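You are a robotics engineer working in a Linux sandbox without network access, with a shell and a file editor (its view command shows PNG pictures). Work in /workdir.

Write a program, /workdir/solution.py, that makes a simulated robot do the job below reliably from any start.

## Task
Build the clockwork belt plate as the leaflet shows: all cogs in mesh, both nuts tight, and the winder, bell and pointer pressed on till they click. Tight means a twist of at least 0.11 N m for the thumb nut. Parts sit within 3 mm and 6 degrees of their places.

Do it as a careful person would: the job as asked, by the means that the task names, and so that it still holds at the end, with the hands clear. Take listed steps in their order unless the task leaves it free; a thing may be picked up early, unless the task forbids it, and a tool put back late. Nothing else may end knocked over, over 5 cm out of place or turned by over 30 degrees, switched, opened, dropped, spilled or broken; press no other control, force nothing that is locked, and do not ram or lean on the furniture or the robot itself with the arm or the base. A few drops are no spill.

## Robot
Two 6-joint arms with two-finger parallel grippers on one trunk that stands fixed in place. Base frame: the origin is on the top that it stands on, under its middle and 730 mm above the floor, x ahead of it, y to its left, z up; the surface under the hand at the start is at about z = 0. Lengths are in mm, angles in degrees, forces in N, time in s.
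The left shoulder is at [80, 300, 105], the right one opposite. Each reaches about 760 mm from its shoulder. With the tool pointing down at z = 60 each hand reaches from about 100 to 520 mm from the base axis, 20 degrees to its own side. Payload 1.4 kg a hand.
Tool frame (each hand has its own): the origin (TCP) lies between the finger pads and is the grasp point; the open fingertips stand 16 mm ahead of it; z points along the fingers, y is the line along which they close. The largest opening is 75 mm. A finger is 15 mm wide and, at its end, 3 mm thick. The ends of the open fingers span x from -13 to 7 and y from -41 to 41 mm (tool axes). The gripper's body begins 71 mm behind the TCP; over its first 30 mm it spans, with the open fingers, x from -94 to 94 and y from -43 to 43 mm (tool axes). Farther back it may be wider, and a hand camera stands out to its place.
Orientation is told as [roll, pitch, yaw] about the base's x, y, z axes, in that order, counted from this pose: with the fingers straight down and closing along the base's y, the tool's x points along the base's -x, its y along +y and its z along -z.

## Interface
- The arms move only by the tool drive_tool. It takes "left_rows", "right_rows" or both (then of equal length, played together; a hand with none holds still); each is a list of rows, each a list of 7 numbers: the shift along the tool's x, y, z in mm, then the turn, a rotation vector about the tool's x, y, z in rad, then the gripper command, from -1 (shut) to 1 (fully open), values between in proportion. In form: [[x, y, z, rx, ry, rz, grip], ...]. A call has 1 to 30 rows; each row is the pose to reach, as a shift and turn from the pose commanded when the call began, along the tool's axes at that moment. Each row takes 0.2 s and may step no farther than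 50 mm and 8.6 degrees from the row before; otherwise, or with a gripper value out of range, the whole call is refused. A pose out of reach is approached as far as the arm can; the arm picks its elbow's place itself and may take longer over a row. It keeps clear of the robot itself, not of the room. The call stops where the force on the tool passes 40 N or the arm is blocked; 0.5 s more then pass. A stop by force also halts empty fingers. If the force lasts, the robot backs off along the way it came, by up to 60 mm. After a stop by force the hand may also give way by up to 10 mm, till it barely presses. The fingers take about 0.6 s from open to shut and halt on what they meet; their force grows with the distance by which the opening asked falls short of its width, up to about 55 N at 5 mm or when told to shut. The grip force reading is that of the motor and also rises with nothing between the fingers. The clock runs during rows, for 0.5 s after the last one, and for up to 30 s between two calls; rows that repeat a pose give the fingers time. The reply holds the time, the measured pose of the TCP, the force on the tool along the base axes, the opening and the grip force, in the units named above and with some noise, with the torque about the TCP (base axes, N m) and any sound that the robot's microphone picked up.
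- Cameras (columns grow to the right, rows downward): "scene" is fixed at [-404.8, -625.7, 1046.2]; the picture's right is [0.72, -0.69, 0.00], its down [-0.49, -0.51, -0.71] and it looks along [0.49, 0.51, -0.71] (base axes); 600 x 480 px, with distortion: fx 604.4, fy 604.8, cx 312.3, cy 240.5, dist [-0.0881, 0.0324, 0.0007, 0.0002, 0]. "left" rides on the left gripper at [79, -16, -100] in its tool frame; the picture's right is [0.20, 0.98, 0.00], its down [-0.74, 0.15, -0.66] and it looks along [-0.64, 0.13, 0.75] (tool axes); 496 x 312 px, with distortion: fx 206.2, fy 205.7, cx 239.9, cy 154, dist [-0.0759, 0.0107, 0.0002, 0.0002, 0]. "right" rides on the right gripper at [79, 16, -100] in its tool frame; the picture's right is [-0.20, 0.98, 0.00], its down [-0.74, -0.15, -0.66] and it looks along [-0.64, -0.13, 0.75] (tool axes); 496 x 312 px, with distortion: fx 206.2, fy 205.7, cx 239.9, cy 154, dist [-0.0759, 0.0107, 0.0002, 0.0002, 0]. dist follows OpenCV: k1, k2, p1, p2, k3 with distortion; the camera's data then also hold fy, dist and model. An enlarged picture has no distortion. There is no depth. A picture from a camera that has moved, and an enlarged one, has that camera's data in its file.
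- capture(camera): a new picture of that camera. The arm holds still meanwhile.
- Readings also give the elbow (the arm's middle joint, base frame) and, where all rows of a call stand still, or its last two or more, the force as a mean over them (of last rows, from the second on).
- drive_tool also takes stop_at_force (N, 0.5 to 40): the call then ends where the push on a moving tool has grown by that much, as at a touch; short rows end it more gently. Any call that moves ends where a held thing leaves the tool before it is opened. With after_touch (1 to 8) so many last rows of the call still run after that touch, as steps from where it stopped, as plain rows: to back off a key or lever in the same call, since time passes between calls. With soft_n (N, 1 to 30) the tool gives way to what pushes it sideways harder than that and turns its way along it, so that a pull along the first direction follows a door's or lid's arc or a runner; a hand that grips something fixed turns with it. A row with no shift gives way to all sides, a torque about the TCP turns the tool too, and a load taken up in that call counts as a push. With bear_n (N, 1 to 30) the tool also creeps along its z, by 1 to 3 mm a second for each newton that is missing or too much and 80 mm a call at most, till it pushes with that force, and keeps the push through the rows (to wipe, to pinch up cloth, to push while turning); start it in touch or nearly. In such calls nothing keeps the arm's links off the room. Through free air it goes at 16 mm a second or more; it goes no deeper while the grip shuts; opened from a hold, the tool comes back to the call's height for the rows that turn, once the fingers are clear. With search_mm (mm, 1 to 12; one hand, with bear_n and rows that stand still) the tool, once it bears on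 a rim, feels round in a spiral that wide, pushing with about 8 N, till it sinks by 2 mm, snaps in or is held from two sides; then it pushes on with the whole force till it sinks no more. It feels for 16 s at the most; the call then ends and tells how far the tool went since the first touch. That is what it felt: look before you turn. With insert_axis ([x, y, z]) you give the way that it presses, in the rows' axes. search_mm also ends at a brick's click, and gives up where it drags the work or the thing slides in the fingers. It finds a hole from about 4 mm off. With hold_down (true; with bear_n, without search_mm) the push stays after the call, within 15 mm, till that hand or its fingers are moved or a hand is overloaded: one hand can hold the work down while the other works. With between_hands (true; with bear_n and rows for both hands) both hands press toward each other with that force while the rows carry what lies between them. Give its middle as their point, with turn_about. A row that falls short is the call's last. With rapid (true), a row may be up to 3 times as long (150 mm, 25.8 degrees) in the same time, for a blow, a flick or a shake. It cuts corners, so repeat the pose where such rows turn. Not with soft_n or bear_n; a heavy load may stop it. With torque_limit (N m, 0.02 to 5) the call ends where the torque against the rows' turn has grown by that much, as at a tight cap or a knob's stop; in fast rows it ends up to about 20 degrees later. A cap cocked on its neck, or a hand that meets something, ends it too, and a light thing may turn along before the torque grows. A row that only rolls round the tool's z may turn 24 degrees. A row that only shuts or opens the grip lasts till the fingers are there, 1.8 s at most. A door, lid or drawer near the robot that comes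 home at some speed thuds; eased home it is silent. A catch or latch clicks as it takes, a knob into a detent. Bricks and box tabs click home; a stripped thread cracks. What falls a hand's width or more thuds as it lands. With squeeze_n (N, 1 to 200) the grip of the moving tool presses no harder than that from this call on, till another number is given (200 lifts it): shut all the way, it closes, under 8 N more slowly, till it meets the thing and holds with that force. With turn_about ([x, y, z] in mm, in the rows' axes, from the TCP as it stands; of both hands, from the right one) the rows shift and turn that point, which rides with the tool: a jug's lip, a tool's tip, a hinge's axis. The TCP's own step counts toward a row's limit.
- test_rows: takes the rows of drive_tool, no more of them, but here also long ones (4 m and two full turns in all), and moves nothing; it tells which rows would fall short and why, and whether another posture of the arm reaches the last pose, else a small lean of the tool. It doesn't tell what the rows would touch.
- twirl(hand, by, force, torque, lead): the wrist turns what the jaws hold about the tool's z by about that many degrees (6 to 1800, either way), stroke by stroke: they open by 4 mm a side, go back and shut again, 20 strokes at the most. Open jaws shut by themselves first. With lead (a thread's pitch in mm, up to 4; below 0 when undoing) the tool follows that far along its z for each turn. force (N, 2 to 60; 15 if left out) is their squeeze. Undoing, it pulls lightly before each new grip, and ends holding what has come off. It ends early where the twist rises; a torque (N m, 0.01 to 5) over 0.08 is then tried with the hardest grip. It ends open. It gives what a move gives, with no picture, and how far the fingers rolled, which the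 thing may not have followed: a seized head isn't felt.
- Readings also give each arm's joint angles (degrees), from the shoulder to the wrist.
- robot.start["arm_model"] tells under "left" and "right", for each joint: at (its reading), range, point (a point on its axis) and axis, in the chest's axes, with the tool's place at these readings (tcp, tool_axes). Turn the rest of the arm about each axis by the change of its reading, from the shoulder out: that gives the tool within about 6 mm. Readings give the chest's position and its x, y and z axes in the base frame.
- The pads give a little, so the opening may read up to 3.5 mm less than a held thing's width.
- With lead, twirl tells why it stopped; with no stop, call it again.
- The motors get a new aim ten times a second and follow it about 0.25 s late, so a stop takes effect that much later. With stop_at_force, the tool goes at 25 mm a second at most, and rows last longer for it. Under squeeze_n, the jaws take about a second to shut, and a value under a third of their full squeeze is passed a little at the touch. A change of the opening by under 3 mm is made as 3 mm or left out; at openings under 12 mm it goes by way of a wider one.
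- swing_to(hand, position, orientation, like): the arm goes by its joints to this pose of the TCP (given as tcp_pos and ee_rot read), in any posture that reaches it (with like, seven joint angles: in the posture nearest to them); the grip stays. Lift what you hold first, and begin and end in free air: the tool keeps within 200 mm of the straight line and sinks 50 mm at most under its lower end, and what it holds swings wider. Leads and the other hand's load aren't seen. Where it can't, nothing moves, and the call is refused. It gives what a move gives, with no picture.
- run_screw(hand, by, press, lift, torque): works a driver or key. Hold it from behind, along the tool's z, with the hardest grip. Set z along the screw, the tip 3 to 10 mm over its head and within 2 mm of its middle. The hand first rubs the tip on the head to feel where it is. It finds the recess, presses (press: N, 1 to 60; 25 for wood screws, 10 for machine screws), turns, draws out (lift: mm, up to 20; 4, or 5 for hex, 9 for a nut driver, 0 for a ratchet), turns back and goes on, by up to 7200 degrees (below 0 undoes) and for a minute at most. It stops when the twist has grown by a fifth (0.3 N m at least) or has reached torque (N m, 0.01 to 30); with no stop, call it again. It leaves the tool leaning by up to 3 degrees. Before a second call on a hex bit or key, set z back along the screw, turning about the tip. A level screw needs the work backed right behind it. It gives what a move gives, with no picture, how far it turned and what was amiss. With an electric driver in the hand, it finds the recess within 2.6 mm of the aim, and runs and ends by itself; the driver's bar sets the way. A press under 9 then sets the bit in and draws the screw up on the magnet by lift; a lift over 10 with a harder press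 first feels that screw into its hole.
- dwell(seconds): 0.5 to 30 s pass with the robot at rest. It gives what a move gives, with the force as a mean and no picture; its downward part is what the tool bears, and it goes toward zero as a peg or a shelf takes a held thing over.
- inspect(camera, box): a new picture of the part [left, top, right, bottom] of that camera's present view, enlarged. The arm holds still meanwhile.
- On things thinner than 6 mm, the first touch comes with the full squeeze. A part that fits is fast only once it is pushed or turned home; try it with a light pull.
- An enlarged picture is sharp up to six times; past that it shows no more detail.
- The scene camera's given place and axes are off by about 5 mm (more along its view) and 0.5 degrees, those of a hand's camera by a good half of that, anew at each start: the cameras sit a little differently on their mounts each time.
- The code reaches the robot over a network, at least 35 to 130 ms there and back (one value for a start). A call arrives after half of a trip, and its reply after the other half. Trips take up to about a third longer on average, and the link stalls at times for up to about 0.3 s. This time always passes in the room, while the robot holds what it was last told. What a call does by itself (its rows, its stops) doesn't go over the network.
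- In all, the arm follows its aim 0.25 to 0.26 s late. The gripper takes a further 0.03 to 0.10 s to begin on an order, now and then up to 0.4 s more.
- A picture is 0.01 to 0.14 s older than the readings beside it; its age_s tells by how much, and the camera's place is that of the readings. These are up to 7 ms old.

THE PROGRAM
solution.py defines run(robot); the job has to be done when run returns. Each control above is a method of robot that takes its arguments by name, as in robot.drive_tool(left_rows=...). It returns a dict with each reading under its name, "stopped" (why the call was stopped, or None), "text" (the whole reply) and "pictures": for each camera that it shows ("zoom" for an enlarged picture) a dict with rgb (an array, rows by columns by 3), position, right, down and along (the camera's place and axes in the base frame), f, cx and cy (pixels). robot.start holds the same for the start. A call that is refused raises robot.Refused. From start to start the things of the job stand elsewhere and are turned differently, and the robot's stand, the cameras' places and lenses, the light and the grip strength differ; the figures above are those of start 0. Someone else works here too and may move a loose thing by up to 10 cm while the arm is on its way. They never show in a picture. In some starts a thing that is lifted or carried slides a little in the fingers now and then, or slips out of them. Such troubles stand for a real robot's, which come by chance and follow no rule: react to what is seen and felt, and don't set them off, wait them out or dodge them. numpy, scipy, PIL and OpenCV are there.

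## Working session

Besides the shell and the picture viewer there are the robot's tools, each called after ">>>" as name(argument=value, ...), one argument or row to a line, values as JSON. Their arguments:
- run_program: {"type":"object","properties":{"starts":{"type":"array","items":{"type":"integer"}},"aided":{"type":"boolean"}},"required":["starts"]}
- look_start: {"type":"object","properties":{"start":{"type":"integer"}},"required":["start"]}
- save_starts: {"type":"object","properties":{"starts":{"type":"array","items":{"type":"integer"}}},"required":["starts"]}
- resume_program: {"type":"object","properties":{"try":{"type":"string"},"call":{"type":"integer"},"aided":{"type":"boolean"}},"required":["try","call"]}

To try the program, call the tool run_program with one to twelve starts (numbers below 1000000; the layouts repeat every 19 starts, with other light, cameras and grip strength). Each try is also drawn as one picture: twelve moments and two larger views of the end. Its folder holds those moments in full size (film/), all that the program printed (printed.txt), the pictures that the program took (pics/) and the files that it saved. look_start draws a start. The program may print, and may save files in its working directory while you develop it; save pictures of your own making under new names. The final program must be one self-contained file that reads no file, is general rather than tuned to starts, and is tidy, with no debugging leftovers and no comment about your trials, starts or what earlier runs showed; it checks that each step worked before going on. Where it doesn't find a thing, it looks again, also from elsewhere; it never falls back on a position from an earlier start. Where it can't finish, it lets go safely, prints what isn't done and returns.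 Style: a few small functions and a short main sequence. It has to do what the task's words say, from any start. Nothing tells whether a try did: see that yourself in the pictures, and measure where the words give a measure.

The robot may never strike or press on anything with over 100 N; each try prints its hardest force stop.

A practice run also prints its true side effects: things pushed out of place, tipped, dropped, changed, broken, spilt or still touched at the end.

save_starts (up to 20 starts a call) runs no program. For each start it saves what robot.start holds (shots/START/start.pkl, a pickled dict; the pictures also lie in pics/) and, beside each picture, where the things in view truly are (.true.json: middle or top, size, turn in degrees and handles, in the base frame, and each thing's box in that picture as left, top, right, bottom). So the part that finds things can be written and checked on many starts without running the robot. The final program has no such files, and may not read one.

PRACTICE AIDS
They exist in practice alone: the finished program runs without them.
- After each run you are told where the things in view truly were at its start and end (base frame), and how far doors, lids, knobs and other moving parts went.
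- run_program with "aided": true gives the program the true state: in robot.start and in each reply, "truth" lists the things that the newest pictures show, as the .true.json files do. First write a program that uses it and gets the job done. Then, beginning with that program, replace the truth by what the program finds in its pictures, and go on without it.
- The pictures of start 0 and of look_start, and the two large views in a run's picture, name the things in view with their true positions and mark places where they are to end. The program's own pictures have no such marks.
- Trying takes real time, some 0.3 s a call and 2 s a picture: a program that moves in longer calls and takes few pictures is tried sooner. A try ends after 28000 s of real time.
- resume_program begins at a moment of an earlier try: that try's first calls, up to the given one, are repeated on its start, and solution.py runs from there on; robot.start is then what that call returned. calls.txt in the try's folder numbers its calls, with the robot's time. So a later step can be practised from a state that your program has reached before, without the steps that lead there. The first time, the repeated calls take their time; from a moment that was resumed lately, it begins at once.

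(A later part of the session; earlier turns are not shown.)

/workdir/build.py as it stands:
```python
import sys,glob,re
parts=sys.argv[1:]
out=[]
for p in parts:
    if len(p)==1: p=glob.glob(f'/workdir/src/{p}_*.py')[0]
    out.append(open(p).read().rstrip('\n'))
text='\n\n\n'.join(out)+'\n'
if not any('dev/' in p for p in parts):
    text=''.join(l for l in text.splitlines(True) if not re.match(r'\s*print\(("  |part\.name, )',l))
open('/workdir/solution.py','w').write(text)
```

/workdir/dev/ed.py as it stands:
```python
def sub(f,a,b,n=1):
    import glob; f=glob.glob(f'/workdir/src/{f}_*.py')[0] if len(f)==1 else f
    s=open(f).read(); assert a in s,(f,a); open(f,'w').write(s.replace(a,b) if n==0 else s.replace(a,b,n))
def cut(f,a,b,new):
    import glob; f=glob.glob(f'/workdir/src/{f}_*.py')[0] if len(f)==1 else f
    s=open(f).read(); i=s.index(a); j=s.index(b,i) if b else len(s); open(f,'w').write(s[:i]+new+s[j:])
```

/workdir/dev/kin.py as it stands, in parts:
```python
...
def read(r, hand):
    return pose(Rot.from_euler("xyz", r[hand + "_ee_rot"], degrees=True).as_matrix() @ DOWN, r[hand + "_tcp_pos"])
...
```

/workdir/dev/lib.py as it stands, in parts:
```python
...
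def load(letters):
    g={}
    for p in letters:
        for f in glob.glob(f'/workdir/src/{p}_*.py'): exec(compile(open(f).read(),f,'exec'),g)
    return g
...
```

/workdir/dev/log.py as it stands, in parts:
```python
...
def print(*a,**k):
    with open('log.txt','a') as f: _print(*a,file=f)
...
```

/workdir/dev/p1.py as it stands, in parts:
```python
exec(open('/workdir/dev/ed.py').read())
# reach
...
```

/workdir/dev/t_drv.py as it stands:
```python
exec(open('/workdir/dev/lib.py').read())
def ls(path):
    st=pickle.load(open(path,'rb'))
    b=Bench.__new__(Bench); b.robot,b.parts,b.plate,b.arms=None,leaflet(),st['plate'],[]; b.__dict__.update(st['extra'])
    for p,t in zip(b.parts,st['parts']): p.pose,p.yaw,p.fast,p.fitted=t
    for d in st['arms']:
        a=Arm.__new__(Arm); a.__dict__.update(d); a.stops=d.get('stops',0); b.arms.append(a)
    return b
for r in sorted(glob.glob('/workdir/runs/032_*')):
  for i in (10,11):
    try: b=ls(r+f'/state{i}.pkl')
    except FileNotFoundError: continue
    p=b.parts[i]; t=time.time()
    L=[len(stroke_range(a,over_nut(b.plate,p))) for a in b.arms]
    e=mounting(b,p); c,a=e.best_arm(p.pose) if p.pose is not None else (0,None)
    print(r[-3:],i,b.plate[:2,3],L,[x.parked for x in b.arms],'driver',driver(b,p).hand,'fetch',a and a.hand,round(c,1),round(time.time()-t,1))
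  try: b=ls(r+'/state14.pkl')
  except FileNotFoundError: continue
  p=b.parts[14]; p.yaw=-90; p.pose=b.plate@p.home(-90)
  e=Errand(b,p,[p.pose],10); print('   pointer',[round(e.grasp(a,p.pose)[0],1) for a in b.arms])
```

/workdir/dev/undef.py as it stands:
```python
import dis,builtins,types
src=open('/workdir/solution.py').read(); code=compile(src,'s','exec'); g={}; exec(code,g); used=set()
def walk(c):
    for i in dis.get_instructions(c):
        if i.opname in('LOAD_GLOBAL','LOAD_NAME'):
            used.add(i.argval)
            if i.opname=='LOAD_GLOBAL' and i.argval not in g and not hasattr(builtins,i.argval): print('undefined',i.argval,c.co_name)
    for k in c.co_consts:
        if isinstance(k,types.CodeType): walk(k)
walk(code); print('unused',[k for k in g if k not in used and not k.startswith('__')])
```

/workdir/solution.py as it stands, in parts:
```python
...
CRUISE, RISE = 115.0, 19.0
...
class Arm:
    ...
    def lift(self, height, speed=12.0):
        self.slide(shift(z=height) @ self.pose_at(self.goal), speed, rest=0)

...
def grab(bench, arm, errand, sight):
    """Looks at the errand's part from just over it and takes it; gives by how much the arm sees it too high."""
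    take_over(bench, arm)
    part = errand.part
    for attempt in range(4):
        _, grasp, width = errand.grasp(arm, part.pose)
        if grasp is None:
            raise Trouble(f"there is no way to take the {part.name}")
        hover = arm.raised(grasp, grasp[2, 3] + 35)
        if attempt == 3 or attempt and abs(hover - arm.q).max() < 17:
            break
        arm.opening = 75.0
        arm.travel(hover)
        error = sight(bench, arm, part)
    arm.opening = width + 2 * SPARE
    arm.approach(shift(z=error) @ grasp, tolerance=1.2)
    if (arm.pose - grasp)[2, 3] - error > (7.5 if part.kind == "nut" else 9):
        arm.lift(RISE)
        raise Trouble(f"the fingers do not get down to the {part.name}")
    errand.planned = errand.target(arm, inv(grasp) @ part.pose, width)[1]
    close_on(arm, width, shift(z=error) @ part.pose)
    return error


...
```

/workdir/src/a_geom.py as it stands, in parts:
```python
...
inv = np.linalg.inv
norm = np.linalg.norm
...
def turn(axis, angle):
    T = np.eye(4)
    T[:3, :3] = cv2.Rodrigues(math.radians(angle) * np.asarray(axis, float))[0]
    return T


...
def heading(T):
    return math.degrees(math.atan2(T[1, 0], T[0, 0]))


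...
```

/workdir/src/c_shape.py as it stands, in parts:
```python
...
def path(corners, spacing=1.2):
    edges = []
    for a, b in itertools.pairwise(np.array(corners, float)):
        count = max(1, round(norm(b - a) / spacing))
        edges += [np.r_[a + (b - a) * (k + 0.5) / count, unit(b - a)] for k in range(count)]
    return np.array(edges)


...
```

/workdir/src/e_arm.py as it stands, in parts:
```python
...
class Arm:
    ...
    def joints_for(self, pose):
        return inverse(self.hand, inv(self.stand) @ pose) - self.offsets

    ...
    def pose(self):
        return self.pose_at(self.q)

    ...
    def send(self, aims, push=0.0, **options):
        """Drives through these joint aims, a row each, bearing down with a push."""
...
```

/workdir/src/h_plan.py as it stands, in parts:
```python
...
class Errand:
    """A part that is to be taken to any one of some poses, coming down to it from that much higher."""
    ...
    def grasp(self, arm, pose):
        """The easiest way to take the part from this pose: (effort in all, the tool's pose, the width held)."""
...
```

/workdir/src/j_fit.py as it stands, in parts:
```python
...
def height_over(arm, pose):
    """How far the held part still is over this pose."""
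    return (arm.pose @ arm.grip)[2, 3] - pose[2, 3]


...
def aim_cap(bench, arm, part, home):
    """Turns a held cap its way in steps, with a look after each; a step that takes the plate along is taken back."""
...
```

```bash
cd /workdir; cat runs/042_start152/printed.txt; cat runs/042_start142/printed.txt; cat dev/lib.py | head -30; tail -45 runs/042_start152/calls.txt | cut -c1-200
```

```text
Setback: the fingers missed the part.
Setback: the right arm stopped: row 1 steps farther than a row can; nothing moved.
15 of 15 parts are fitted.
Setback: the fingers missed the part.
Setback: the thumb nut has not gone home.
Setback: there is no way to bring the thumb nut within reach.
Setback: the thumb nut is not where it was.
Setback: the thumb nut is not where it was.
Setback: the thumb nut is not where it was.
Setback: the thumb nut is not where it was.
Setback: the thumb nut is not where it was.
Setback: the thumb nut is not where it was.
Setback: there is no way to bring the thumb nut within reach.
Setback: there is no way to bring the thumb nut within reach.
Setback: there is no way to bring the thumb nut within reach.
Setback: the thumb nut is not where it was.
Setback: there is no way to bring the thumb nut within reach.
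Setback: there is no way to bring the thumb nut within reach.
Setback: the thumb nut is not where it was.
Setback: there is no way to bring the thumb nut within reach.
Setback: the thumb nut is not where it was.
Setback: the thumb nut is not where it was.
Setback: there is no way to bring the thumb nut within reach.
Giving up: the thumb nut could not be fitted.
Not done: the thumb nut is not fitted.
Not done: the butterfly winder is not fitted.
Not done: the silver bell is not fitted.
Not done: the red pointer is not fitted.
11 of 15 parts are fitted.
import glob,pickle,sys,time,json
def load(letters):
    g={}
    for p in letters:
        for f in glob.glob(f'/workdir/src/{p}_*.py'): exec(compile(open(f).read(),f,'exec'),g)
    return g
globals().update({k:v for k,v in load('abcdefghijk').items() if not k.startswith('__')})
np.set_printoptions(precision=2,suppress=True,linewidth=200)
def picview(p,pose=None): return View(np.maximum(p['rgb'],1),camera_pose(p) if pose is None else pose,p['f'],np.array([p['cx'],p['cy']]))
def overlay(v,items,size=400,margin=15,box=None):
    U=[projected(v,s,T)[1] for s,T in items]; A=np.vstack(U+[v.pixels(T[:3,3])[None] for s,T in items])
    c=(A.min(0)+A.max(0))/2; h=np.ptp(A,axis=0).max()/2+margin; k=size/2/h
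    M=np.array([[k,0,size/2-k*c[0]],[0,k,size/2-k*c[1]]])
    im=cv2.warpAffine(v.rgb[:,:,::-1].copy(),M,(size,size),flags=cv2.INTER_CUBIC)
    for u,col in zip(U,itertools.cycle([(255,255,0),(255,0,255),(0,255,0)])):
        for p in u@M[:,:2].T+M[:,2]: cv2.circle(im,tuple(int(x) for x in np.round(p*16)),14,col,-1,cv2.LINE_AA,4)
    return im
def sheet(ims,cols,name='/workdir/view/a.png'):
    ims=list(ims)
    while len(ims)%cols: ims.append(0*ims[0])
    cv2.imwrite(name,np.vstack([np.hstack(ims[i:i+cols]) for i in range(0,len(ims),cols)]))
def label(im,t):
    cv2.putText(im,t,(3,14),0,.45,(0,0,0),3); cv2.putText(im,t,(3,14),0,.45,(255,255,255),1); return im
def bundle(views,poses,make,par,free,doubt,reaches=(1.2,.8,.5,.4,.4,.4),sig=1.):
    par=dict(par); g0=list(poses); poses=list(poses); ch=np.zeros((len(poses),6))
    for reach in reaches:
        Js,rs,Ws,wins=[],[],[],[]
        sh=make(**par)
        alts=[make(**{**par,f:par[f]+1e-3}) for f in free]
        for i,(v,T) in enumerate(zip(views,poses)):
868 1410.8 s drive_tool
869 1413.2 s drive_tool
870 1415.6 s drive_tool
871 1416.8 s drive_tool
872 1417.9 s drive_tool
873 1418.2 s inspect
874 1423.2 s drive_tool
875 1424.0 s swing_to
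876 1426.0 s drive_tool
877 1426.2 s inspect
878 1426.6 s inspect
879 1426.6 s inspect
880 1427.9 s swing_to
881 1430.3 s drive_tool
882 1432.7 s drive_tool
883 1435.0 s drive_tool
884 1436.5 s drive_tool
885 1437.9 s drive_tool
886 1439.1 s drive_tool
887 1439.4 s inspect
888 1439.8 s inspect
889 1439.8 s inspect
890 1441.6 s drive_tool
891 1442.8 s drive_tool
892 1443.0 s inspect
893 1443.1 s inspect
894 1446.1 s drive_tool
895 1446.4 s inspect
896 1446.5 s inspect
897 1447.9 s swing_to
898 1450.1 s drive_tool
899 1451.2 s drive_tool
900 1452.2 s drive_tool
901 1453.4 s drive_tool
902 1454.6 s drive_tool
903 1455.7 s drive_tool
904 1456.9 s drive_tool
905 1457.9 s drive_tool
906 1459.0 s drive_tool
907 1459.3 s inspect
908 1459.4 s inspect
909 1461.2 s drive_tool
910 1462.8 s drive_tool
911 1469.4 s drive_tool
912 1471.3 s drive_tool
```

```bash
cd /workdir; cat > dev/t_aim.py <<'E'
exec(open('/workdir/dev/t_drv.py').read().split('for r in sorted')[0])
class R:
    class Refused(Exception): pass
    def __init__(s,arm): s.arm=arm; s.log=[]
    def drive_tool(s,**k):
        rows=np.array(k[s.arm.hand+'_rows']); d=np.diff(np.vstack([np.zeros(7),rows]),axis=0)
        s.log.append((len(rows),norm(d[:,:3],axis=1).max().round(1),np.degrees(norm(d[:,3:6],axis=1).max()).round(1),k.get('rapid')))
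        return {'stopped':None,'text':''}
b=ls('/workdir/runs/041_start131/state12.pkl'); p=b.parts[12]; print(p.name)
for follow in (0,1):
    a=b.arms[1]; a.robot=R(a)
    def note(reply,a=a): a.reply=reply; a.q=a.goal
    a.note=note
    home=b.plate@p.home(0); p.yaw=53; p.pose=b.plate@p.home(53)
    e=Errand(b,p,[home],10); c,g,w=e.grasp(a,p.pose); print(c,w)
    a.q=a.goal=a.aim=a.command=a.joints_for(g); a.grip=inv(a.pose)@p.pose; a.opening=0
    def sight_plate(bench,arm,held=None): return None,b.plate@turn(Z,-12*follow)
    aim_cap.__globals__['sight_plate']=sight_plate
    try: aim_cap(b,a,p,home)
    except Trouble as t: print(t)
    print(p.yaw,heading(inv(b.plate)@a.pose@a.grip),height_over(a,home),a.robot.log)
a.robot.log=[]; a.send([a.aim+[0,0,0,0,0,30]]*2,push=[3,5]); a.send([a.aim]*2); a.send([a.aim+[0,0,0,0,0,-30]],rapid=True); print(a.robot.log)
E
python3 dev/t_aim.py
```

```text
butterfly winder
7.639297577390472 39.5
-1.1505607989504305e-14 -1.1505607989504305e-14 2.999999999999993 [(4, np.float64(5.6), np.float64(6.6), False), (3, np.float64(0.4), np.float64(6.6), False), (3, np.float64(0.4), np.float64(6.6), False), (3, np.float64(0.4), np.float64(6.6), False)]
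7.639297577390472 39.5
the butterfly winder binds on its pin and takes the plate along
51.74999999999997 52.99999999999997 3.0000000000000497 [(4, np.float64(5.6), np.float64(6.6), False), (4, np.float64(12.6), np.float64(6.6), False)]
[(5, np.float64(8.4), np.float64(7.5), None), (2, np.float64(21.1), np.float64(3.9), None), (2, np.float64(11.5), np.float64(15.0), True)]
```

```bash
cd /workdir; cp solution.py dev/final_C.py; cp -r src src_old11
```

```text
(no output)
```

>>> run_program(
  starts=[171,161],
)

```text
start 171: the program ran to its end; ended at 1272 s after 816 calls; force stops 0; side effects: none; picture: runs/043_start171/film.png
truly, at the start (base frame, mm): belt plate middle [317.0, 50.0, 36.0], turned -90.0 degrees; large gold cog middle [346.0, -292.0, 18.0], turned 28.0 degrees; copper double cog middle [344.0, -144.0, 22.0], turned -35.0 degrees; middle silver cog middle [112.0, 117.0, 8.0], turned 74.0 degrees; gold double cog middle [345.0, 215.0, 22.0], turned 92.0 degrees; single copper cog middle [453.0, 315.0, 18.0], turned -167.0 degrees; small silver cog middle [462.0, -240.0, 18.0], turned -97.0 degrees; cream collar middle [498.0, 238.0, 14.0], turned -21.0 degrees; bridge bar middle [455.0, 50.0, 22.0], turned -90.0 degrees; black pillar middle [275.0, 367.0, 23.0], turned -168.0 degrees; black pillar middle [486.0, 40.0, 23.0], turned -126.0 degrees; thumb nut middle [498.0, 175.0, 16.0], turned 14.0 degrees; thumb nut middle [103.0, -144.0, 7.0], turned -120.0 degrees; butterfly winder middle [227.0, -215.0, 14.0], turned -142.0 degrees; silver bell middle [252.0, 321.0, 18.0], turned 29.0 degrees; red pointer middle [485.0, -161.0, 16.0], turned 117.0 degrees
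truly, at the end (base frame, mm): belt plate middle [317.0, 51.0, 36.0], turned -89.0 degrees; large gold cog middle [304.0, 105.0, 29.0], turned 93.0 degrees; copper double cog middle [349.0, 100.0, 33.0], turned -8.0 degrees; middle silver cog middle [349.0, 55.0, 38.0], turned 100.0 degrees; gold double cog middle [350.0, 22.0, 33.0], turned 75.0 degrees; single copper cog middle [305.0, 14.0, 29.0], turned 140.0 degrees; small silver cog middle [301.0, -27.0, 29.0], turned -51.0 degrees; cream collar middle [349.0, 55.0, 25.0], turned -46.0 degrees; bridge bar middle [349.0, 62.0, 49.0], turned -90.0 degrees; black pillar middle [349.0, 137.0, 33.0], turned 145.0 degrees; black pillar middle [350.0, -15.0, 33.0], turned -143.0 degrees; thumb nut middle [349.0, 137.0, 58.0], turned -82.0 degrees; thumb nut middle [350.0, -15.0, 58.0], turned -38.0 degrees; butterfly winder middle [304.0, 105.0, 55.0], turned 90.0 degrees; silver bell middle [305.0, 13.0, 47.0], turned -30.0 degrees; red pointer middle [301.0, -34.0, 45.0], turned -89.0 degrees
15 of 15 parts are fitted.

start 161: the program ran to its end; ended at 1188 s after 862 calls; force stops 0; side effects: none; picture: runs/043_start161/film.png
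truly, at the start (base frame, mm): belt plate middle [317.0, 150.0, 36.0], turned -90.0 degrees; large gold cog middle [345.0, -25.0, 18.0], turned 36.0 degrees; copper double cog middle [233.0, -39.0, 22.0], turned 47.0 degrees; middle silver cog middle [256.0, 341.0, 17.0], turned -35.0 degrees; gold double cog middle [345.0, 315.0, 22.0], turned 92.0 degrees; single copper cog middle [292.0, 454.0, 18.0], turned 45.0 degrees; small silver cog middle [375.0, -157.0, 18.0], turned 167.0 degrees; cream collar middle [424.0, 297.0, 14.0], turned -90.0 degrees; bridge bar middle [455.0, 150.0, 22.0], turned -90.0 degrees; black pillar middle [512.0, 399.0, 23.0], turned 172.0 degrees; black pillar middle [434.0, 40.0, 23.0], turned 2.0 degrees; thumb nut middle [502.0, 274.0, 16.0], turned 45.0 degrees; thumb nut middle [237.0, -155.0, 16.0], turned -1.0 degrees; butterfly winder middle [474.0, -101.0, 14.0], turned -143.0 degrees; silver bell middle [365.0, 474.0, 18.0], turned 1.0 degrees; red pointer middle [495.0, 72.0, 16.0], turned 103.0 degrees
truly, at the end (base frame, mm): belt plate middle [315.0, 148.0, 36.0], turned -91.0 degrees; large gold cog middle [304.0, 202.0, 29.0], turned 59.0 degrees; copper double cog middle [349.0, 196.0, 33.0], turned 121.0 degrees; middle silver cog middle [348.0, 150.0, 38.0], turned -66.0 degrees; gold double cog middle [347.0, 117.0, 33.0], turned 47.0 degrees; single copper cog middle [303.0, 111.0, 29.0], turned -24.0 degrees; small silver cog middle [297.0, 71.0, 29.0], turned -172.0 degrees; cream collar middle [348.0, 151.0, 25.0], turned -99.0 degrees; bridge bar middle [348.0, 156.0, 49.0], turned -91.0 degrees; black pillar middle [351.0, 233.0, 33.0], turned 70.0 degrees; black pillar middle [346.0, 81.0, 33.0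], turned 0.0 degrees; thumb nut middle [350.0, 233.0, 58.0], turned -6.0 degrees; thumb nut middle [347.0, 81.0, 58.0], turned -54.0 degrees; butterfly winder middle [304.0, 202.0, 55.0], turned 88.0 degrees; silver bell middle [303.0, 111.0, 47.0], turned -64.0 degrees; red pointer middle [297.0, 63.0, 45.0], turned -93.0 degrees
Setback: the left arm stopped: stopped in row 7 (left hand): the held thing left the tool; the commanded pose is now the measured one.
Setback: the copper double cog is not where it was.
Setback: the fingers do not get down to the thumb nut.
Setback: the fingers do not get down to the thumb nut.
Setback: the fingers do not get down to the thumb nut.
15 of 15 parts are fitted.
```

```bash
cd /workdir; uptime; ls -la --time-style=full-iso runs/043_start171 runs/043_start161 | head -30; ls -la --time-style=full-iso runs/043_start171/pics | sed -n '4p;$p'; ls -la --time-style=full-iso runs/043_start161/pics | sed -n '4p;$p'; ls -ld --time-style=full-iso runs/04[0-3]*/printed.txt
```

```text
 06:32:34 up  1:05,  0 users,  load average: 0.29, 0.11, 0.05
runs/043_start161:
total 1660
drwxr-xr-x   4 agent agent    4096 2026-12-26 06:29:53.599180410 +0000 .
drwxr-xr-x 170 agent agent    4096 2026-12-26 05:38:03.627066743 +0000 ..
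-rw-r--r--   1 agent agent   18746 1970-01-01 00:00:00.000000000 +0000 calls.txt
drwxr-xr-x   2 agent agent    4096 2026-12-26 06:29:53.519180407 +0000 film
-rw-r--r--   1 agent agent 1542902 1970-01-01 00:00:00.000000000 +0000 film.png
drwxr-xr-x   2 agent agent   20480 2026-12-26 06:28:30.608504498 +0000 pics
-rw-r--r--   1 agent agent     379 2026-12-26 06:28:46.775383465 +0000 printed.txt
-rw-r--r--   1 agent agent   90638 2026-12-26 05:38:03.108305772 +0000 solution.py

runs/043_start171:
total 1572
drwxr-xr-x   4 agent agent    4096 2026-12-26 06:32:04.479185194 +0000 .
drwxr-xr-x 170 agent agent    4096 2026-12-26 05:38:03.627066743 +0000 ..
-rw-r--r--   1 agent agent   17840 1970-01-01 00:00:00.000000000 +0000 calls.txt
drwxr-xr-x   2 agent agent    4096 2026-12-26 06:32:04.419185192 +0000 film
-rw-r--r--   1 agent agent 1455929 1970-01-01 00:00:00.000000000 +0000 film.png
drwxr-xr-x   2 agent agent   20480 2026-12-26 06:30:42.699519425 +0000 pics
-rw-r--r--   1 agent agent      27 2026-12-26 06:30:56.992654973 +0000 printed.txt
-rw-r--r--   1 agent agent   90638 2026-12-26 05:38:03.635254580 +0000 solution.py
-rw-r--r-- 1 agent agent    273 1970-01-01 00:00:00.000000000 +0000 000_left.json
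-rw-r--r-- 1 agent agent 201807 1970-01-01 00:00:00.000000000 +0000 867_zoom.png
-rw-r--r-- 1 agent agent    274 1970-01-01 00:00:00.000000000 +0000 000_left.json
-rw-r--r-- 1 agent agent 253025 1970-01-01 00:00:00.000000000 +0000 911_zoom.png
-rw-r--r-- 1 agent agent    0 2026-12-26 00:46:48.512458048 +0000 runs/040_start124/printed.txt
-rw-r--r-- 1 agent agent   23 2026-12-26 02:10:12.235615337 +0000 runs/041_start131/printed.txt
-rw-r--r-- 1 agent agent   23 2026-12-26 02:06:02.443727482 +0000 runs/041_start132/printed.txt
-rw-r--r-- 1 agent agent   23 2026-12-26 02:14:05.831806328 +0000 runs/041_start133/printed.txt
-rw-r--r-- 1 agent agent   23 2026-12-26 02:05:05.562723310 +0000 runs/041_start136/printed.txt
-rw-r--r-- 1 agent agent   23 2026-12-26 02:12:34.637061071 +0000 runs/041_start137/printed.txt
-rw-r--r-- 1 agent agent   23 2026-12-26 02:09:31.254734517 +0000 runs/041_start138/printed.txt
-rw-r--r-- 1 agent agent   23 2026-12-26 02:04:45.237580610 +0000 runs/041_start139/printed.txt
-rw-r--r-- 1 agent agent   23 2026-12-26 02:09:50.086735311 +0000 runs/041_start141/printed.txt
-rw-r--r-- 1 agent agent   23 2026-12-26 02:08:39.406979961 +0000 runs/041_start143/printed.txt
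-rw-r--r-- 1 agent agent   23 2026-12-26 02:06:49.294727685 +0000 runs/041_start145/printed.txt
-rw-r--r-- 1 agent agent   23 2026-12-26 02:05:20.791876221 +0000 runs/041_start146/printed.txt
-rw-r--r-- 1 agent agent   23 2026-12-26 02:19:49.970227735 +0000 runs/041_start153/printed.txt
-rw-r--r-- 1 agent agent  162 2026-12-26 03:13:22.590896116 +0000 runs/042_start140/printed.txt
-rw-r--r-- 1 agent agent 1256 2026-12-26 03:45:39.590977815 +0000 runs/042_start142/printed.txt
-rw-r--r-- 1 agent agent   27 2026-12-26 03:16:37.822904350 +0000 runs/042_start144/printed.txt
-rw-r--r-- 1 agent agent   27 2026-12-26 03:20:39.880597332 +0000 runs/042_start150/printed.txt
-rw-r--r-- 1 agent agent   74 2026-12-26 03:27:41.106932327 +0000 runs/042_start151/printed.txt
-rw-r--r-- 1 agent agent  148 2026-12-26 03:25:22.714926490 +0000 runs/042_start152/printed.txt
-rw-r--r-- 1 agent agent   78 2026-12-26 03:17:21.926906211 +0000 runs/042_start154/printed.txt
-rw-r--r-- 1 agent agent  130 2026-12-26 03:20:38.955145530 +0000 runs/042_start160/printed.txt
-rw-r--r-- 1 agent agent   27 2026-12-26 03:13:29.618896412 +0000 runs/042_start165/printed.txt
-rw-r--r-- 1 agent agent  286 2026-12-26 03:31:04.594940909 +0000 runs/042_start166/printed.txt
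-rw-r--r-- 1 agent agent  214 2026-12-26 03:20:12.667593968 +0000 runs/042_start167/printed.txt
-rw-r--r-- 1 agent agent   27 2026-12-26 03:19:07.338910657 +0000 runs/042_start168/printed.txt
-rw-r--r-- 1 agent agent  379 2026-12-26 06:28:46.775383465 +0000 runs/043_start161/printed.txt
-rw-r--r-- 1 agent agent   27 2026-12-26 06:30:56.992654973 +0000 runs/043_start171/printed.txt
```

View /workdir/runs/043_start161/film.png

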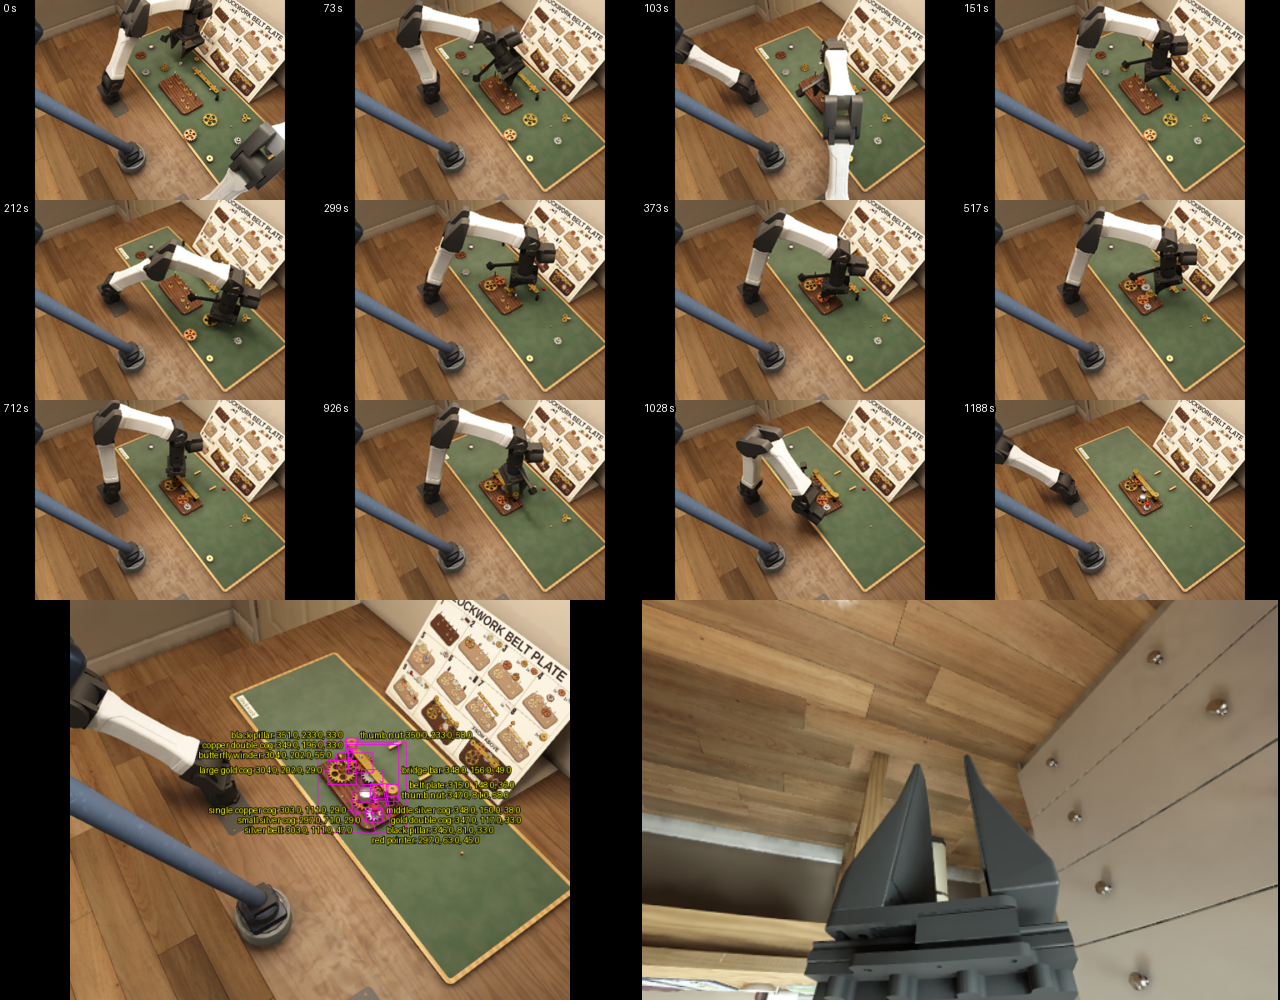

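```bash
cd /workdir; python3 - <<'E'
import glob,json,os
calls={int(l.split()[0]):l.split() for l in open('runs/043_start161/calls.txt') if l.split()[0].isdigit()}
fs=sorted(glob.glob('runs/043_start161/pics/*_zoom.json'))
print(len(fs),len(glob.glob('runs/043_start161/pics/*.png')),open(fs[0]).read())
for f in fs:
    n=int(os.path.basename(f)[:3])
    if 380<n<720:
        j=json.load(open(f)); print(n,[round(x) for x in j['position']],round(j['f']),end=' | ')
E
```

```text
299 302 {"position": [-79.4, -355.2, 859.0], "right": [0.8416, -0.5401, 0.0], "down": [-0.4393, -0.6844, -0.5819], "along": [0.3143, 0.4897, -0.8132], "f": 1666.8, "cx": 348.6, "cy": 480.1, "age_s": 0.028}
384 [327, 324, 169] 1117 | 385 [327, 324, 169] 773 | 386 [327, 324, 169] 784 | 391 [327, 324, 191] 795 | 392 [327, 324, 191] 802 | 394 [337, 65, 162] 743 | 395 [337, 65, 161] 1208 | 403 [334, 66, 149] 1155 | 407 [255, 107, 188] 1153 | 408 [255, 107, 188] 497 | 409 [255, 107, 188] 451 | 417 [251, 107, 174] 1153 | 418 [251, 107, 174] 446 | 419 [251, 107, 174] 410 | 423 [251, 106, 191] 517 | 424 [250, 106, 191] 468 | 426 [428, 227, 161] 547 | 427 [428, 227, 161] 583 | 432 [425, 230, 148] 520 | 433 [425, 230, 148] 552 | 438 [326, 233, 177] 516 | 439 [326, 233, 177] 552 | 440 [326, 233, 176] 561 | 441 [326, 233, 176] 605 | 447 [323, 235, 161] 516 | 448 [323, 235, 161] 552 | 449 [323, 235, 161] 526 | 450 [323, 235, 161] 559 | 454 [323, 235, 182] 576 | 455 [323, 235, 182] 617 | 457 [416, 259, 154] 776 | 458 [416, 259, 154] 1217 | 469 [420, 260, 153] 756 | 470 [420, 260, 153] 1214 | 480 [427, 241, 152] 713 | 481 [427, 241, 152] 1214 | 492 [419, 258, 153] 766 | 493 [419, 258, 153] 1214 | 501 [414, 256, 150] 1223 | 506 [267, 235, 188] 1223 | 507 [267, 235, 188] 349 | 513 [264, 235, 174] 1223 | 514 [264, 235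, 174] 343 | 520 [374, 159, 196] 326 | 531 [373, 159, 193] 322 | 540 [374, 159, 194] 322 | 549 [373, 159, 193] 320 | 559 [374, 159, 193] 324 | 568 [373, 159, 192] 320 | 577 [374, 159, 192] 320 | 587 [372, 158, 192] 320 | 597 [373, 159, 192] 322 | 607 [374, 159, 191] 322 | 620 [268, 201, 192] 305 | 622 [141, -110, 145] 705 | 623 [141, -110, 145] 1210 | 628 [121, -128, 129] 1226 | 632 [254, 136, 163] 1223 | 633 [254, 136, 163] 253 | 640 [254, 134, 150] 1223 | 641 [254, 134, 150] 249 | 644 [253, 135, 174] 254 | 646 [275, 114, 204] 494 | 647 [275, 114, 204] 448 | 656 [337, -4, 194] 679 | 657 [338, -4, 194] 688 | 666 [336, -4, 194] 688 | 667 [336, -4, 194] 688 | 677 [334, -4, 193] 681 | 678 [335, -4, 193] 688 | 687 [337, -5, 192] 688 | 688 [337, -5, 192] 679 | 697 [336, -6, 192] 688 | 698 [337, -6, 192] 687 | 708 [336, -5, 192] 680 | 709 [336, -5, 192] 679 | 718 [336, -5, 192] 688 | 719 [336, -5, 192] 688 | 
```

```bash
cd /workdir; python3 - <<'E'
import cv2,numpy as np,json
P='runs/043_start161/pics/'
ims=[]
for n in (457,469,480,492,458,470,481,493):
    im=cv2.imread(P+f'{n}_zoom.png'); im=cv2.resize(im,(360,int(360*im.shape[0]/im.shape[1])))
    c=np.zeros((360,360,3),np.uint8); c[:min(360,im.shape[0])]=im[:360]; cv2.putText(c,str(n),(4,18),0,.6,(255,255,255),2); ims.append(c)
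    j=json.load(open(P+f'{n}_zoom.json')); print(n,j['position'],j['along'],j['right'])
cv2.imwrite('view/a.png',np.vstack([np.hstack(ims[:4]),np.hstack(ims[4:])]))
E
sed -n 455,503p runs/043_start161/calls.txt | tr '\n' ';'
```

```text
457 [416.5, 259.0, 154.2] [0.6723, 0.1412, -0.7267] [-0.2264, 0.9739, -0.0202]
469 [419.5, 259.5, 153.4] [0.6909, 0.1366, -0.71] [-0.2275, 0.9731, -0.0342]
480 [427.3, 241.3, 151.9] [0.6253, 0.297, -0.7217] [-0.4714, 0.8807, -0.0461]
492 [418.7, 258.3, 152.8] [0.6896, 0.1188, -0.7143] [-0.2107, 0.9766, -0.0411]
458 [416.5, 259.0, 154.2] [0.6723, 0.1413, -0.7267] [-0.2266, 0.9738, -0.0202]
470 [419.5, 259.5, 153.3] [0.6908, 0.1366, -0.71] [-0.2275, 0.9731, -0.0341]
481 [427.3, 241.3, 151.8] [0.6253, 0.297, -0.7217] [-0.4714, 0.8807, -0.0461]
493 [418.7, 258.2, 152.7] [0.6896, 0.1187, -0.7144] [-0.2107, 0.9767, -0.0411]
455 627.3 s drive_tool;456 629.6 s drive_tool;457 632.0 s drive_tool;458 633.3 s drive_tool;459 634.5 s drive_tool;460 634.7 s inspect;461 637.6 s drive_tool;462 638.3 s swing_to;463 640.3 s drive_tool;464 640.5 s inspect;465 640.8 s inspect;466 641.9 s swing_to;467 644.2 s drive_tool;468 645.6 s drive_tool;469 646.9 s drive_tool;470 647.9 s drive_tool;471 648.1 s inspect;472 648.4 s inspect;473 649.5 s drive_tool;474 651.8 s drive_tool;475 652.6 s drive_tool;476 653.8 s drive_tool;477 656.7 s drive_tool;478 657.0 s inspect;479 658.0 s swing_to;480 660.3 s drive_tool;481 662.7 s drive_tool;482 663.9 s drive_tool;483 664.7 s drive_tool;484 668.7 s drive_tool;485 669.4 s drive_tool;486 670.6 s drive_tool;487 673.6 s drive_tool;488 673.8 s inspect;489 674.9 s swing_to;490 677.2 s drive_tool;491 678.4 s drive_tool;492 679.1 s drive_tool;493 683.1 s drive_tool;494 683.8 s drive_tool;495 685.0 s drive_tool;496 688.0 s drive_tool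;497 688.2 s inspect;498 689.3 s swing_to;499 691.6 s drive_tool;500 692.8 s drive_tool;501 693.5 s drive_tool;502 697.5 s drive_tool;503 698.3 s drive_tool;
```

View /workdir/view/a.png

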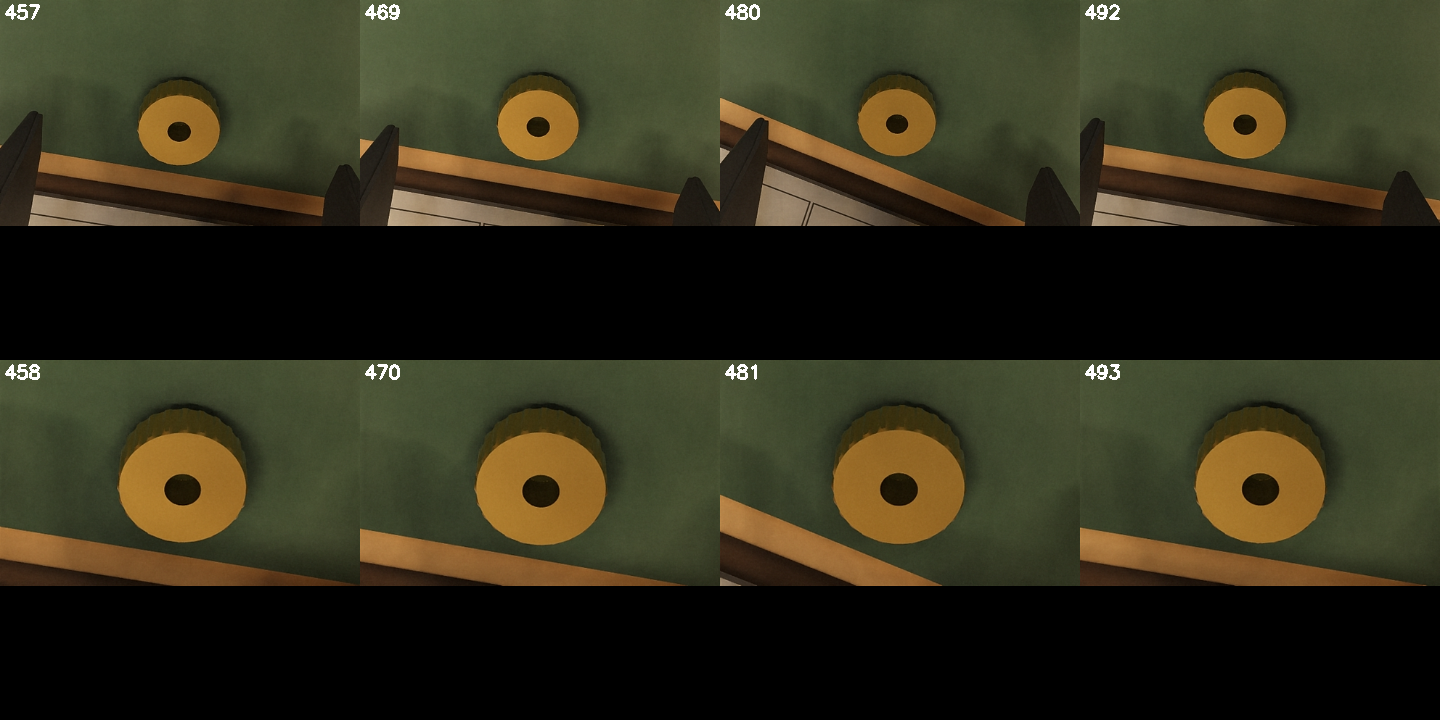

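```bash
cd /workdir; python3 - <<'E'
exec(open('dev/ed.py').read())
sub('i','''    if (arm.pose - grasp)[2, 3] - error > (7.5 if part.kind == "nut" else 9):
        arm.lift(RISE)
''','''    too_high = (arm.pose - grasp)[2, 3] - error > (7.5 if part.kind == "nut" else 9)
    if too_high and part.setbacks < 2:  # a finger may be on the part; later attempts leave it to the grip to tell
        arm.lift(RISE)
''')
E
python3 build.py src/*.py; awk 'length>120' solution.py; python3 dev/undef.py; diff solution.py dev/final_C.py; grep -n "setbacks" solution.py; cp solution.py dev/final_D.py
ls -l --time-style=full-iso runs/042_start140/solution.py runs/041_start131/solution.py; for d in runs/042_*; do echo $d $(wc -l < $d/calls.txt) $(date -r $d/printed.txt +%H:%M); done
```

```text
unused ['run']
1502,1503c1502
<     too_high = (arm.pose - grasp)[2, 3] - error > (7.5 if part.kind == "nut" else 9)
<     if too_high and part.setbacks < 2:  # a finger may be on the part; later attempts leave it to the grip to tell
---
>     if (arm.pose - grasp)[2, 3] - error > (7.5 if part.kind == "nut" else 9):
434:    setbacks: int = 0
1236:    chance = np.random.default_rng(part.setbacks)
1248:                yield cost + chance.uniform(0, min(6, 3 * part.setbacks)), grasp, hold.width
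1503:    if too_high and part.setbacks < 2:  # a finger may be on the part; later attempts leave it to the grip to tell
1864:            part.setbacks, in_doubt = part.setbacks + 1, True
1865:            if part.setbacks == TRIES:
1867:            if part.setbacks % 4 == 0 and part.pose is not None and not part.on_pin:
-rw-r--r-- 1 agent agent 95583 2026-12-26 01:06:58.235727449 +0000 runs/041_start131/solution.py
-rw-r--r-- 1 agent agent 89366 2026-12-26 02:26:29.086777447 +0000 runs/042_start140/solution.py
runs/042_start140 747 03:13
runs/042_start142 1470 03:45
runs/042_start144 784 03:16
runs/042_start150 823 03:20
runs/042_start151 900 03:27
runs/042_start152 912 03:25
runs/042_start154 797 03:17
runs/042_start160 892 03:20
runs/042_start165 755 03:13
runs/042_start166 1026 03:31
runs/042_start167 850 03:20
runs/042_start168 811 03:19
```

>>> run_program(
  starts=[155,156],
)

```text
start 155: the program ran to its end; ended at 1220 s after 806 calls; force stops 0; side effects: none; picture: runs/044_start155/film.png
truly, at the start (base frame, mm): belt plate middle [317.0, 150.0, 36.0], turned -90.0 degrees; large gold cog middle [200.0, -119.0, 17.0], turned 176.0 degrees; copper double cog middle [357.0, -29.0, 22.0], turned 136.0 degrees; middle silver cog middle [265.0, 320.0, 17.0], turned 22.0 degrees; gold double cog middle [190.0, 366.0, 18.0], turned 106.0 degrees; single copper cog middle [278.0, 434.0, 18.0], turned -166.0 degrees; small silver cog middle [491.0, -35.0, 18.0], turned -146.0 degrees; cream collar middle [380.0, 424.0, 14.0], turned 41.0 degrees; bridge bar middle [455.0, 150.0, 22.0], turned -90.0 degrees; black pillar middle [423.0, 366.0, 23.0], turned 117.0 degrees; black pillar middle [375.0, -161.0, 23.0], turned 59.0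 degrees; thumb nut middle [491.0, 391.0, 16.0], turned 35.0 degrees; thumb nut middle [511.0, 276.0, 16.0], turned -126.0 degrees; butterfly winder middle [487.0, -132.0, 14.0], turned -115.0 degrees; silver bell middle [434.0, 412.0, 18.0], turned 74.0 degrees; red pointer middle [236.0, -190.0, 16.0], turned -91.0 degrees
truly, at the end (base frame, mm): belt plate middle [314.0, 149.0, 36.0], turned -91.0 degrees; large gold cog middle [302.0, 203.0, 29.0], turned -167.0 degrees; copper double cog middle [347.0, 197.0, 33.0], turned 152.0 degrees; middle silver cog middle [346.0, 152.0, 38.0], turned 11.0 degrees; gold double cog middle [346.0, 119.0, 33.0], turned -74.0 degrees; single copper cog middle [301.0, 111.0, 29.0], turned 113.0 degrees; small silver cog middle [297.0, 71.0, 29.0], turned -130.0 degrees; cream collar middle [346.0, 152.0, 25.0], turned -5.0 degrees; bridge bar middle [346.0, 158.0, 49.0], turned -91.0 degrees; black pillar middle [347.0, 234.0, 33.0], turned 106.0 degrees; black pillar middle [346.0, 82.0, 33.0], turned 76.0 degrees; thumb nut middle [348.0, 234.0, 58.0], turned -92.0 degrees; thumb nut middle [346.0, 82.0, 58.0], turned -116.0 degrees; butterfly winder middle [302.0, 202.0, 55.0], turned 89.0 degrees; silver bell middle [301.0, 111.0, 47.0], turned 13.0 degrees; red pointer middle [297.0, 64.0, 45.0], turned -91.0 degrees
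Setback: the fingers missed the part.
15 of 15 parts are fitted.

start 156: the program ran to its end; ended at 1474 s after 927 calls; force stops 0; side effects: none; picture: runs/044_start156/film.png
truly, at the start (base frame, mm): belt plate middle [317.0, 50.0, 36.0], turned -90.0 degrees; large gold cog middle [345.0, -125.0, 18.0], turned 36.0 degrees; middle silver cog middle [265.0, 220.0, 17.0], turned 22.0 degrees; gold double cog middle [345.0, 215.0, 22.0], turned 92.0 degrees; single copper cog middle [342.0, 307.0, 18.0], turned -10.0 degrees; small silver cog middle [176.0, -158.0, 9.0], turned -165.0 degrees; cream collar middle [300.0, 387.0, 14.0], turned -118.0 degrees; bridge bar middle [455.0, 50.0, 22.0], turned -90.0 degrees; black pillar middle [387.0, 372.0, 23.0], turned -63.0 degrees; black pillar middle [484.0, -210.0, 23.0], turned -76.0 degrees; thumb nut middle [494.0, 168.0, 16.0], turned 72.0 degrees; thumb nut middle [513.0, -71.0, 16.0], turned 89.0 degrees; butterfly winder middle [466.0, -70.0, 14.0], turned -15.0 degrees; silver bell middle [502.0, 315.0, 18.0], turned -104.0 degrees; red pointer middle [447.0, -275.0, 16.0], turned 31.0 degrees; green project board middle [370.0, 50.0, 10.0], turned -90.0 degrees
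truly, at the end (base frame, mm): belt plate middle [315.0, 46.0, 36.0], turned -92.0 degrees; large gold cog middle [305.0, 100.0, 29.0], turned 46.0 degrees; copper double cog middle [350.0, 94.0, 33.0], turned 110.0 degrees; middle silver cog middle [348.0, 49.0, 38.0], turned -29.0 degrees; gold double cog middle [347.0, 16.0, 33.0], turned 60.0 degrees; single copper cog middle [302.0, 10.0, 29.0], turned -53.0 degrees; small silver cog middle [296.0, -31.0, 29.0], turned -123.0 degrees; cream collar middle [348.0, 49.0, 25.0], turned -165.0 degrees; bridge bar middle [349.0, 56.0, 49.0], turned -92.0 degrees; black pillar middle [351.0, 131.0, 33.0], turned 179.0 degrees; black pillar middle [345.0, -21.0, 33.0], turned -50.0 degrees; thumb nut middle [351.0, 131.0, 58.0], turned 78.0 degrees; thumb nut middle [346.0, -21.0, 58.0], turned 60.0 degrees; butterfly winder middle [305.0, 100.0, 55.0], turned 87.0 degrees; silver bell middle [302.0, 9.0, 47.0], turned -152.0 degrees; red pointer middle [296.0, -38.0, 45.0], turned -91.0 degrees
Setback: there is no way to take the copper double cog.
Setback: there is no way to take the copper double cog.
Setback: the fingers missed the part.
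Setback: there is no way to take the butterfly winder.
15 of 15 parts are fitted.
```

```bash
cd /workdir; cmp solution.py dev/final_D.py && cmp solution.py runs/044_start156/solution.py && echo same; grep -n "print(\|open(\|pickle\|truth" solution.py
```

```text
same
1863:            print(f"Setback: {trouble}.")
1895:            print(f"Not done: the {part.name} is not fitted.")
1897:            print(f"Not done: the {part.name} seems to sit askew.")
1898:    print(f"{sum(part.fitted for part in parts)} of {len(parts)} parts are fitted.")
1908:        print(f"Giving up: {trouble}.")
```

View /workdir/runs/044_start156/film.png

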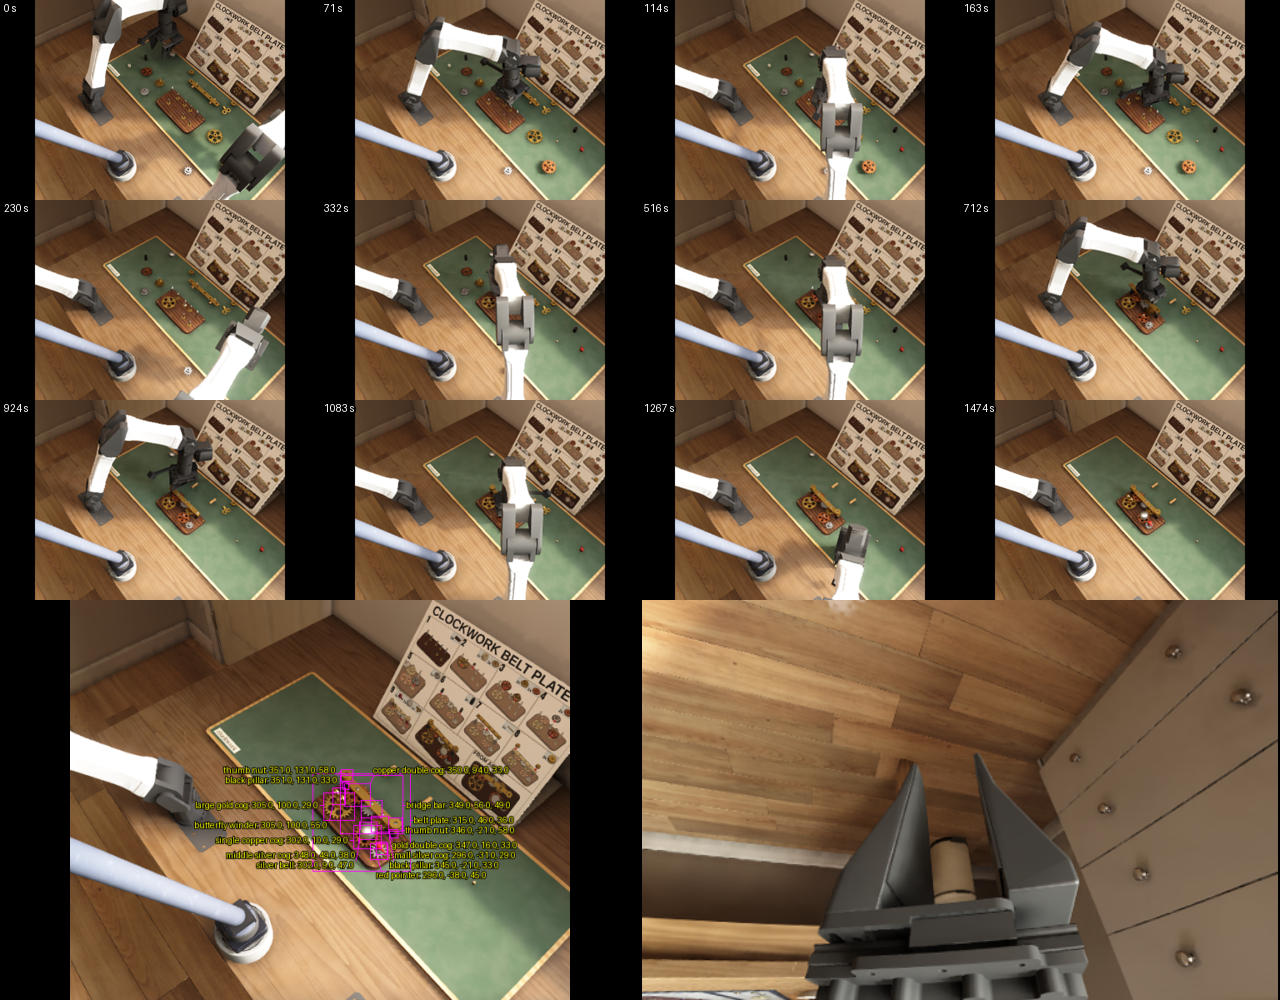

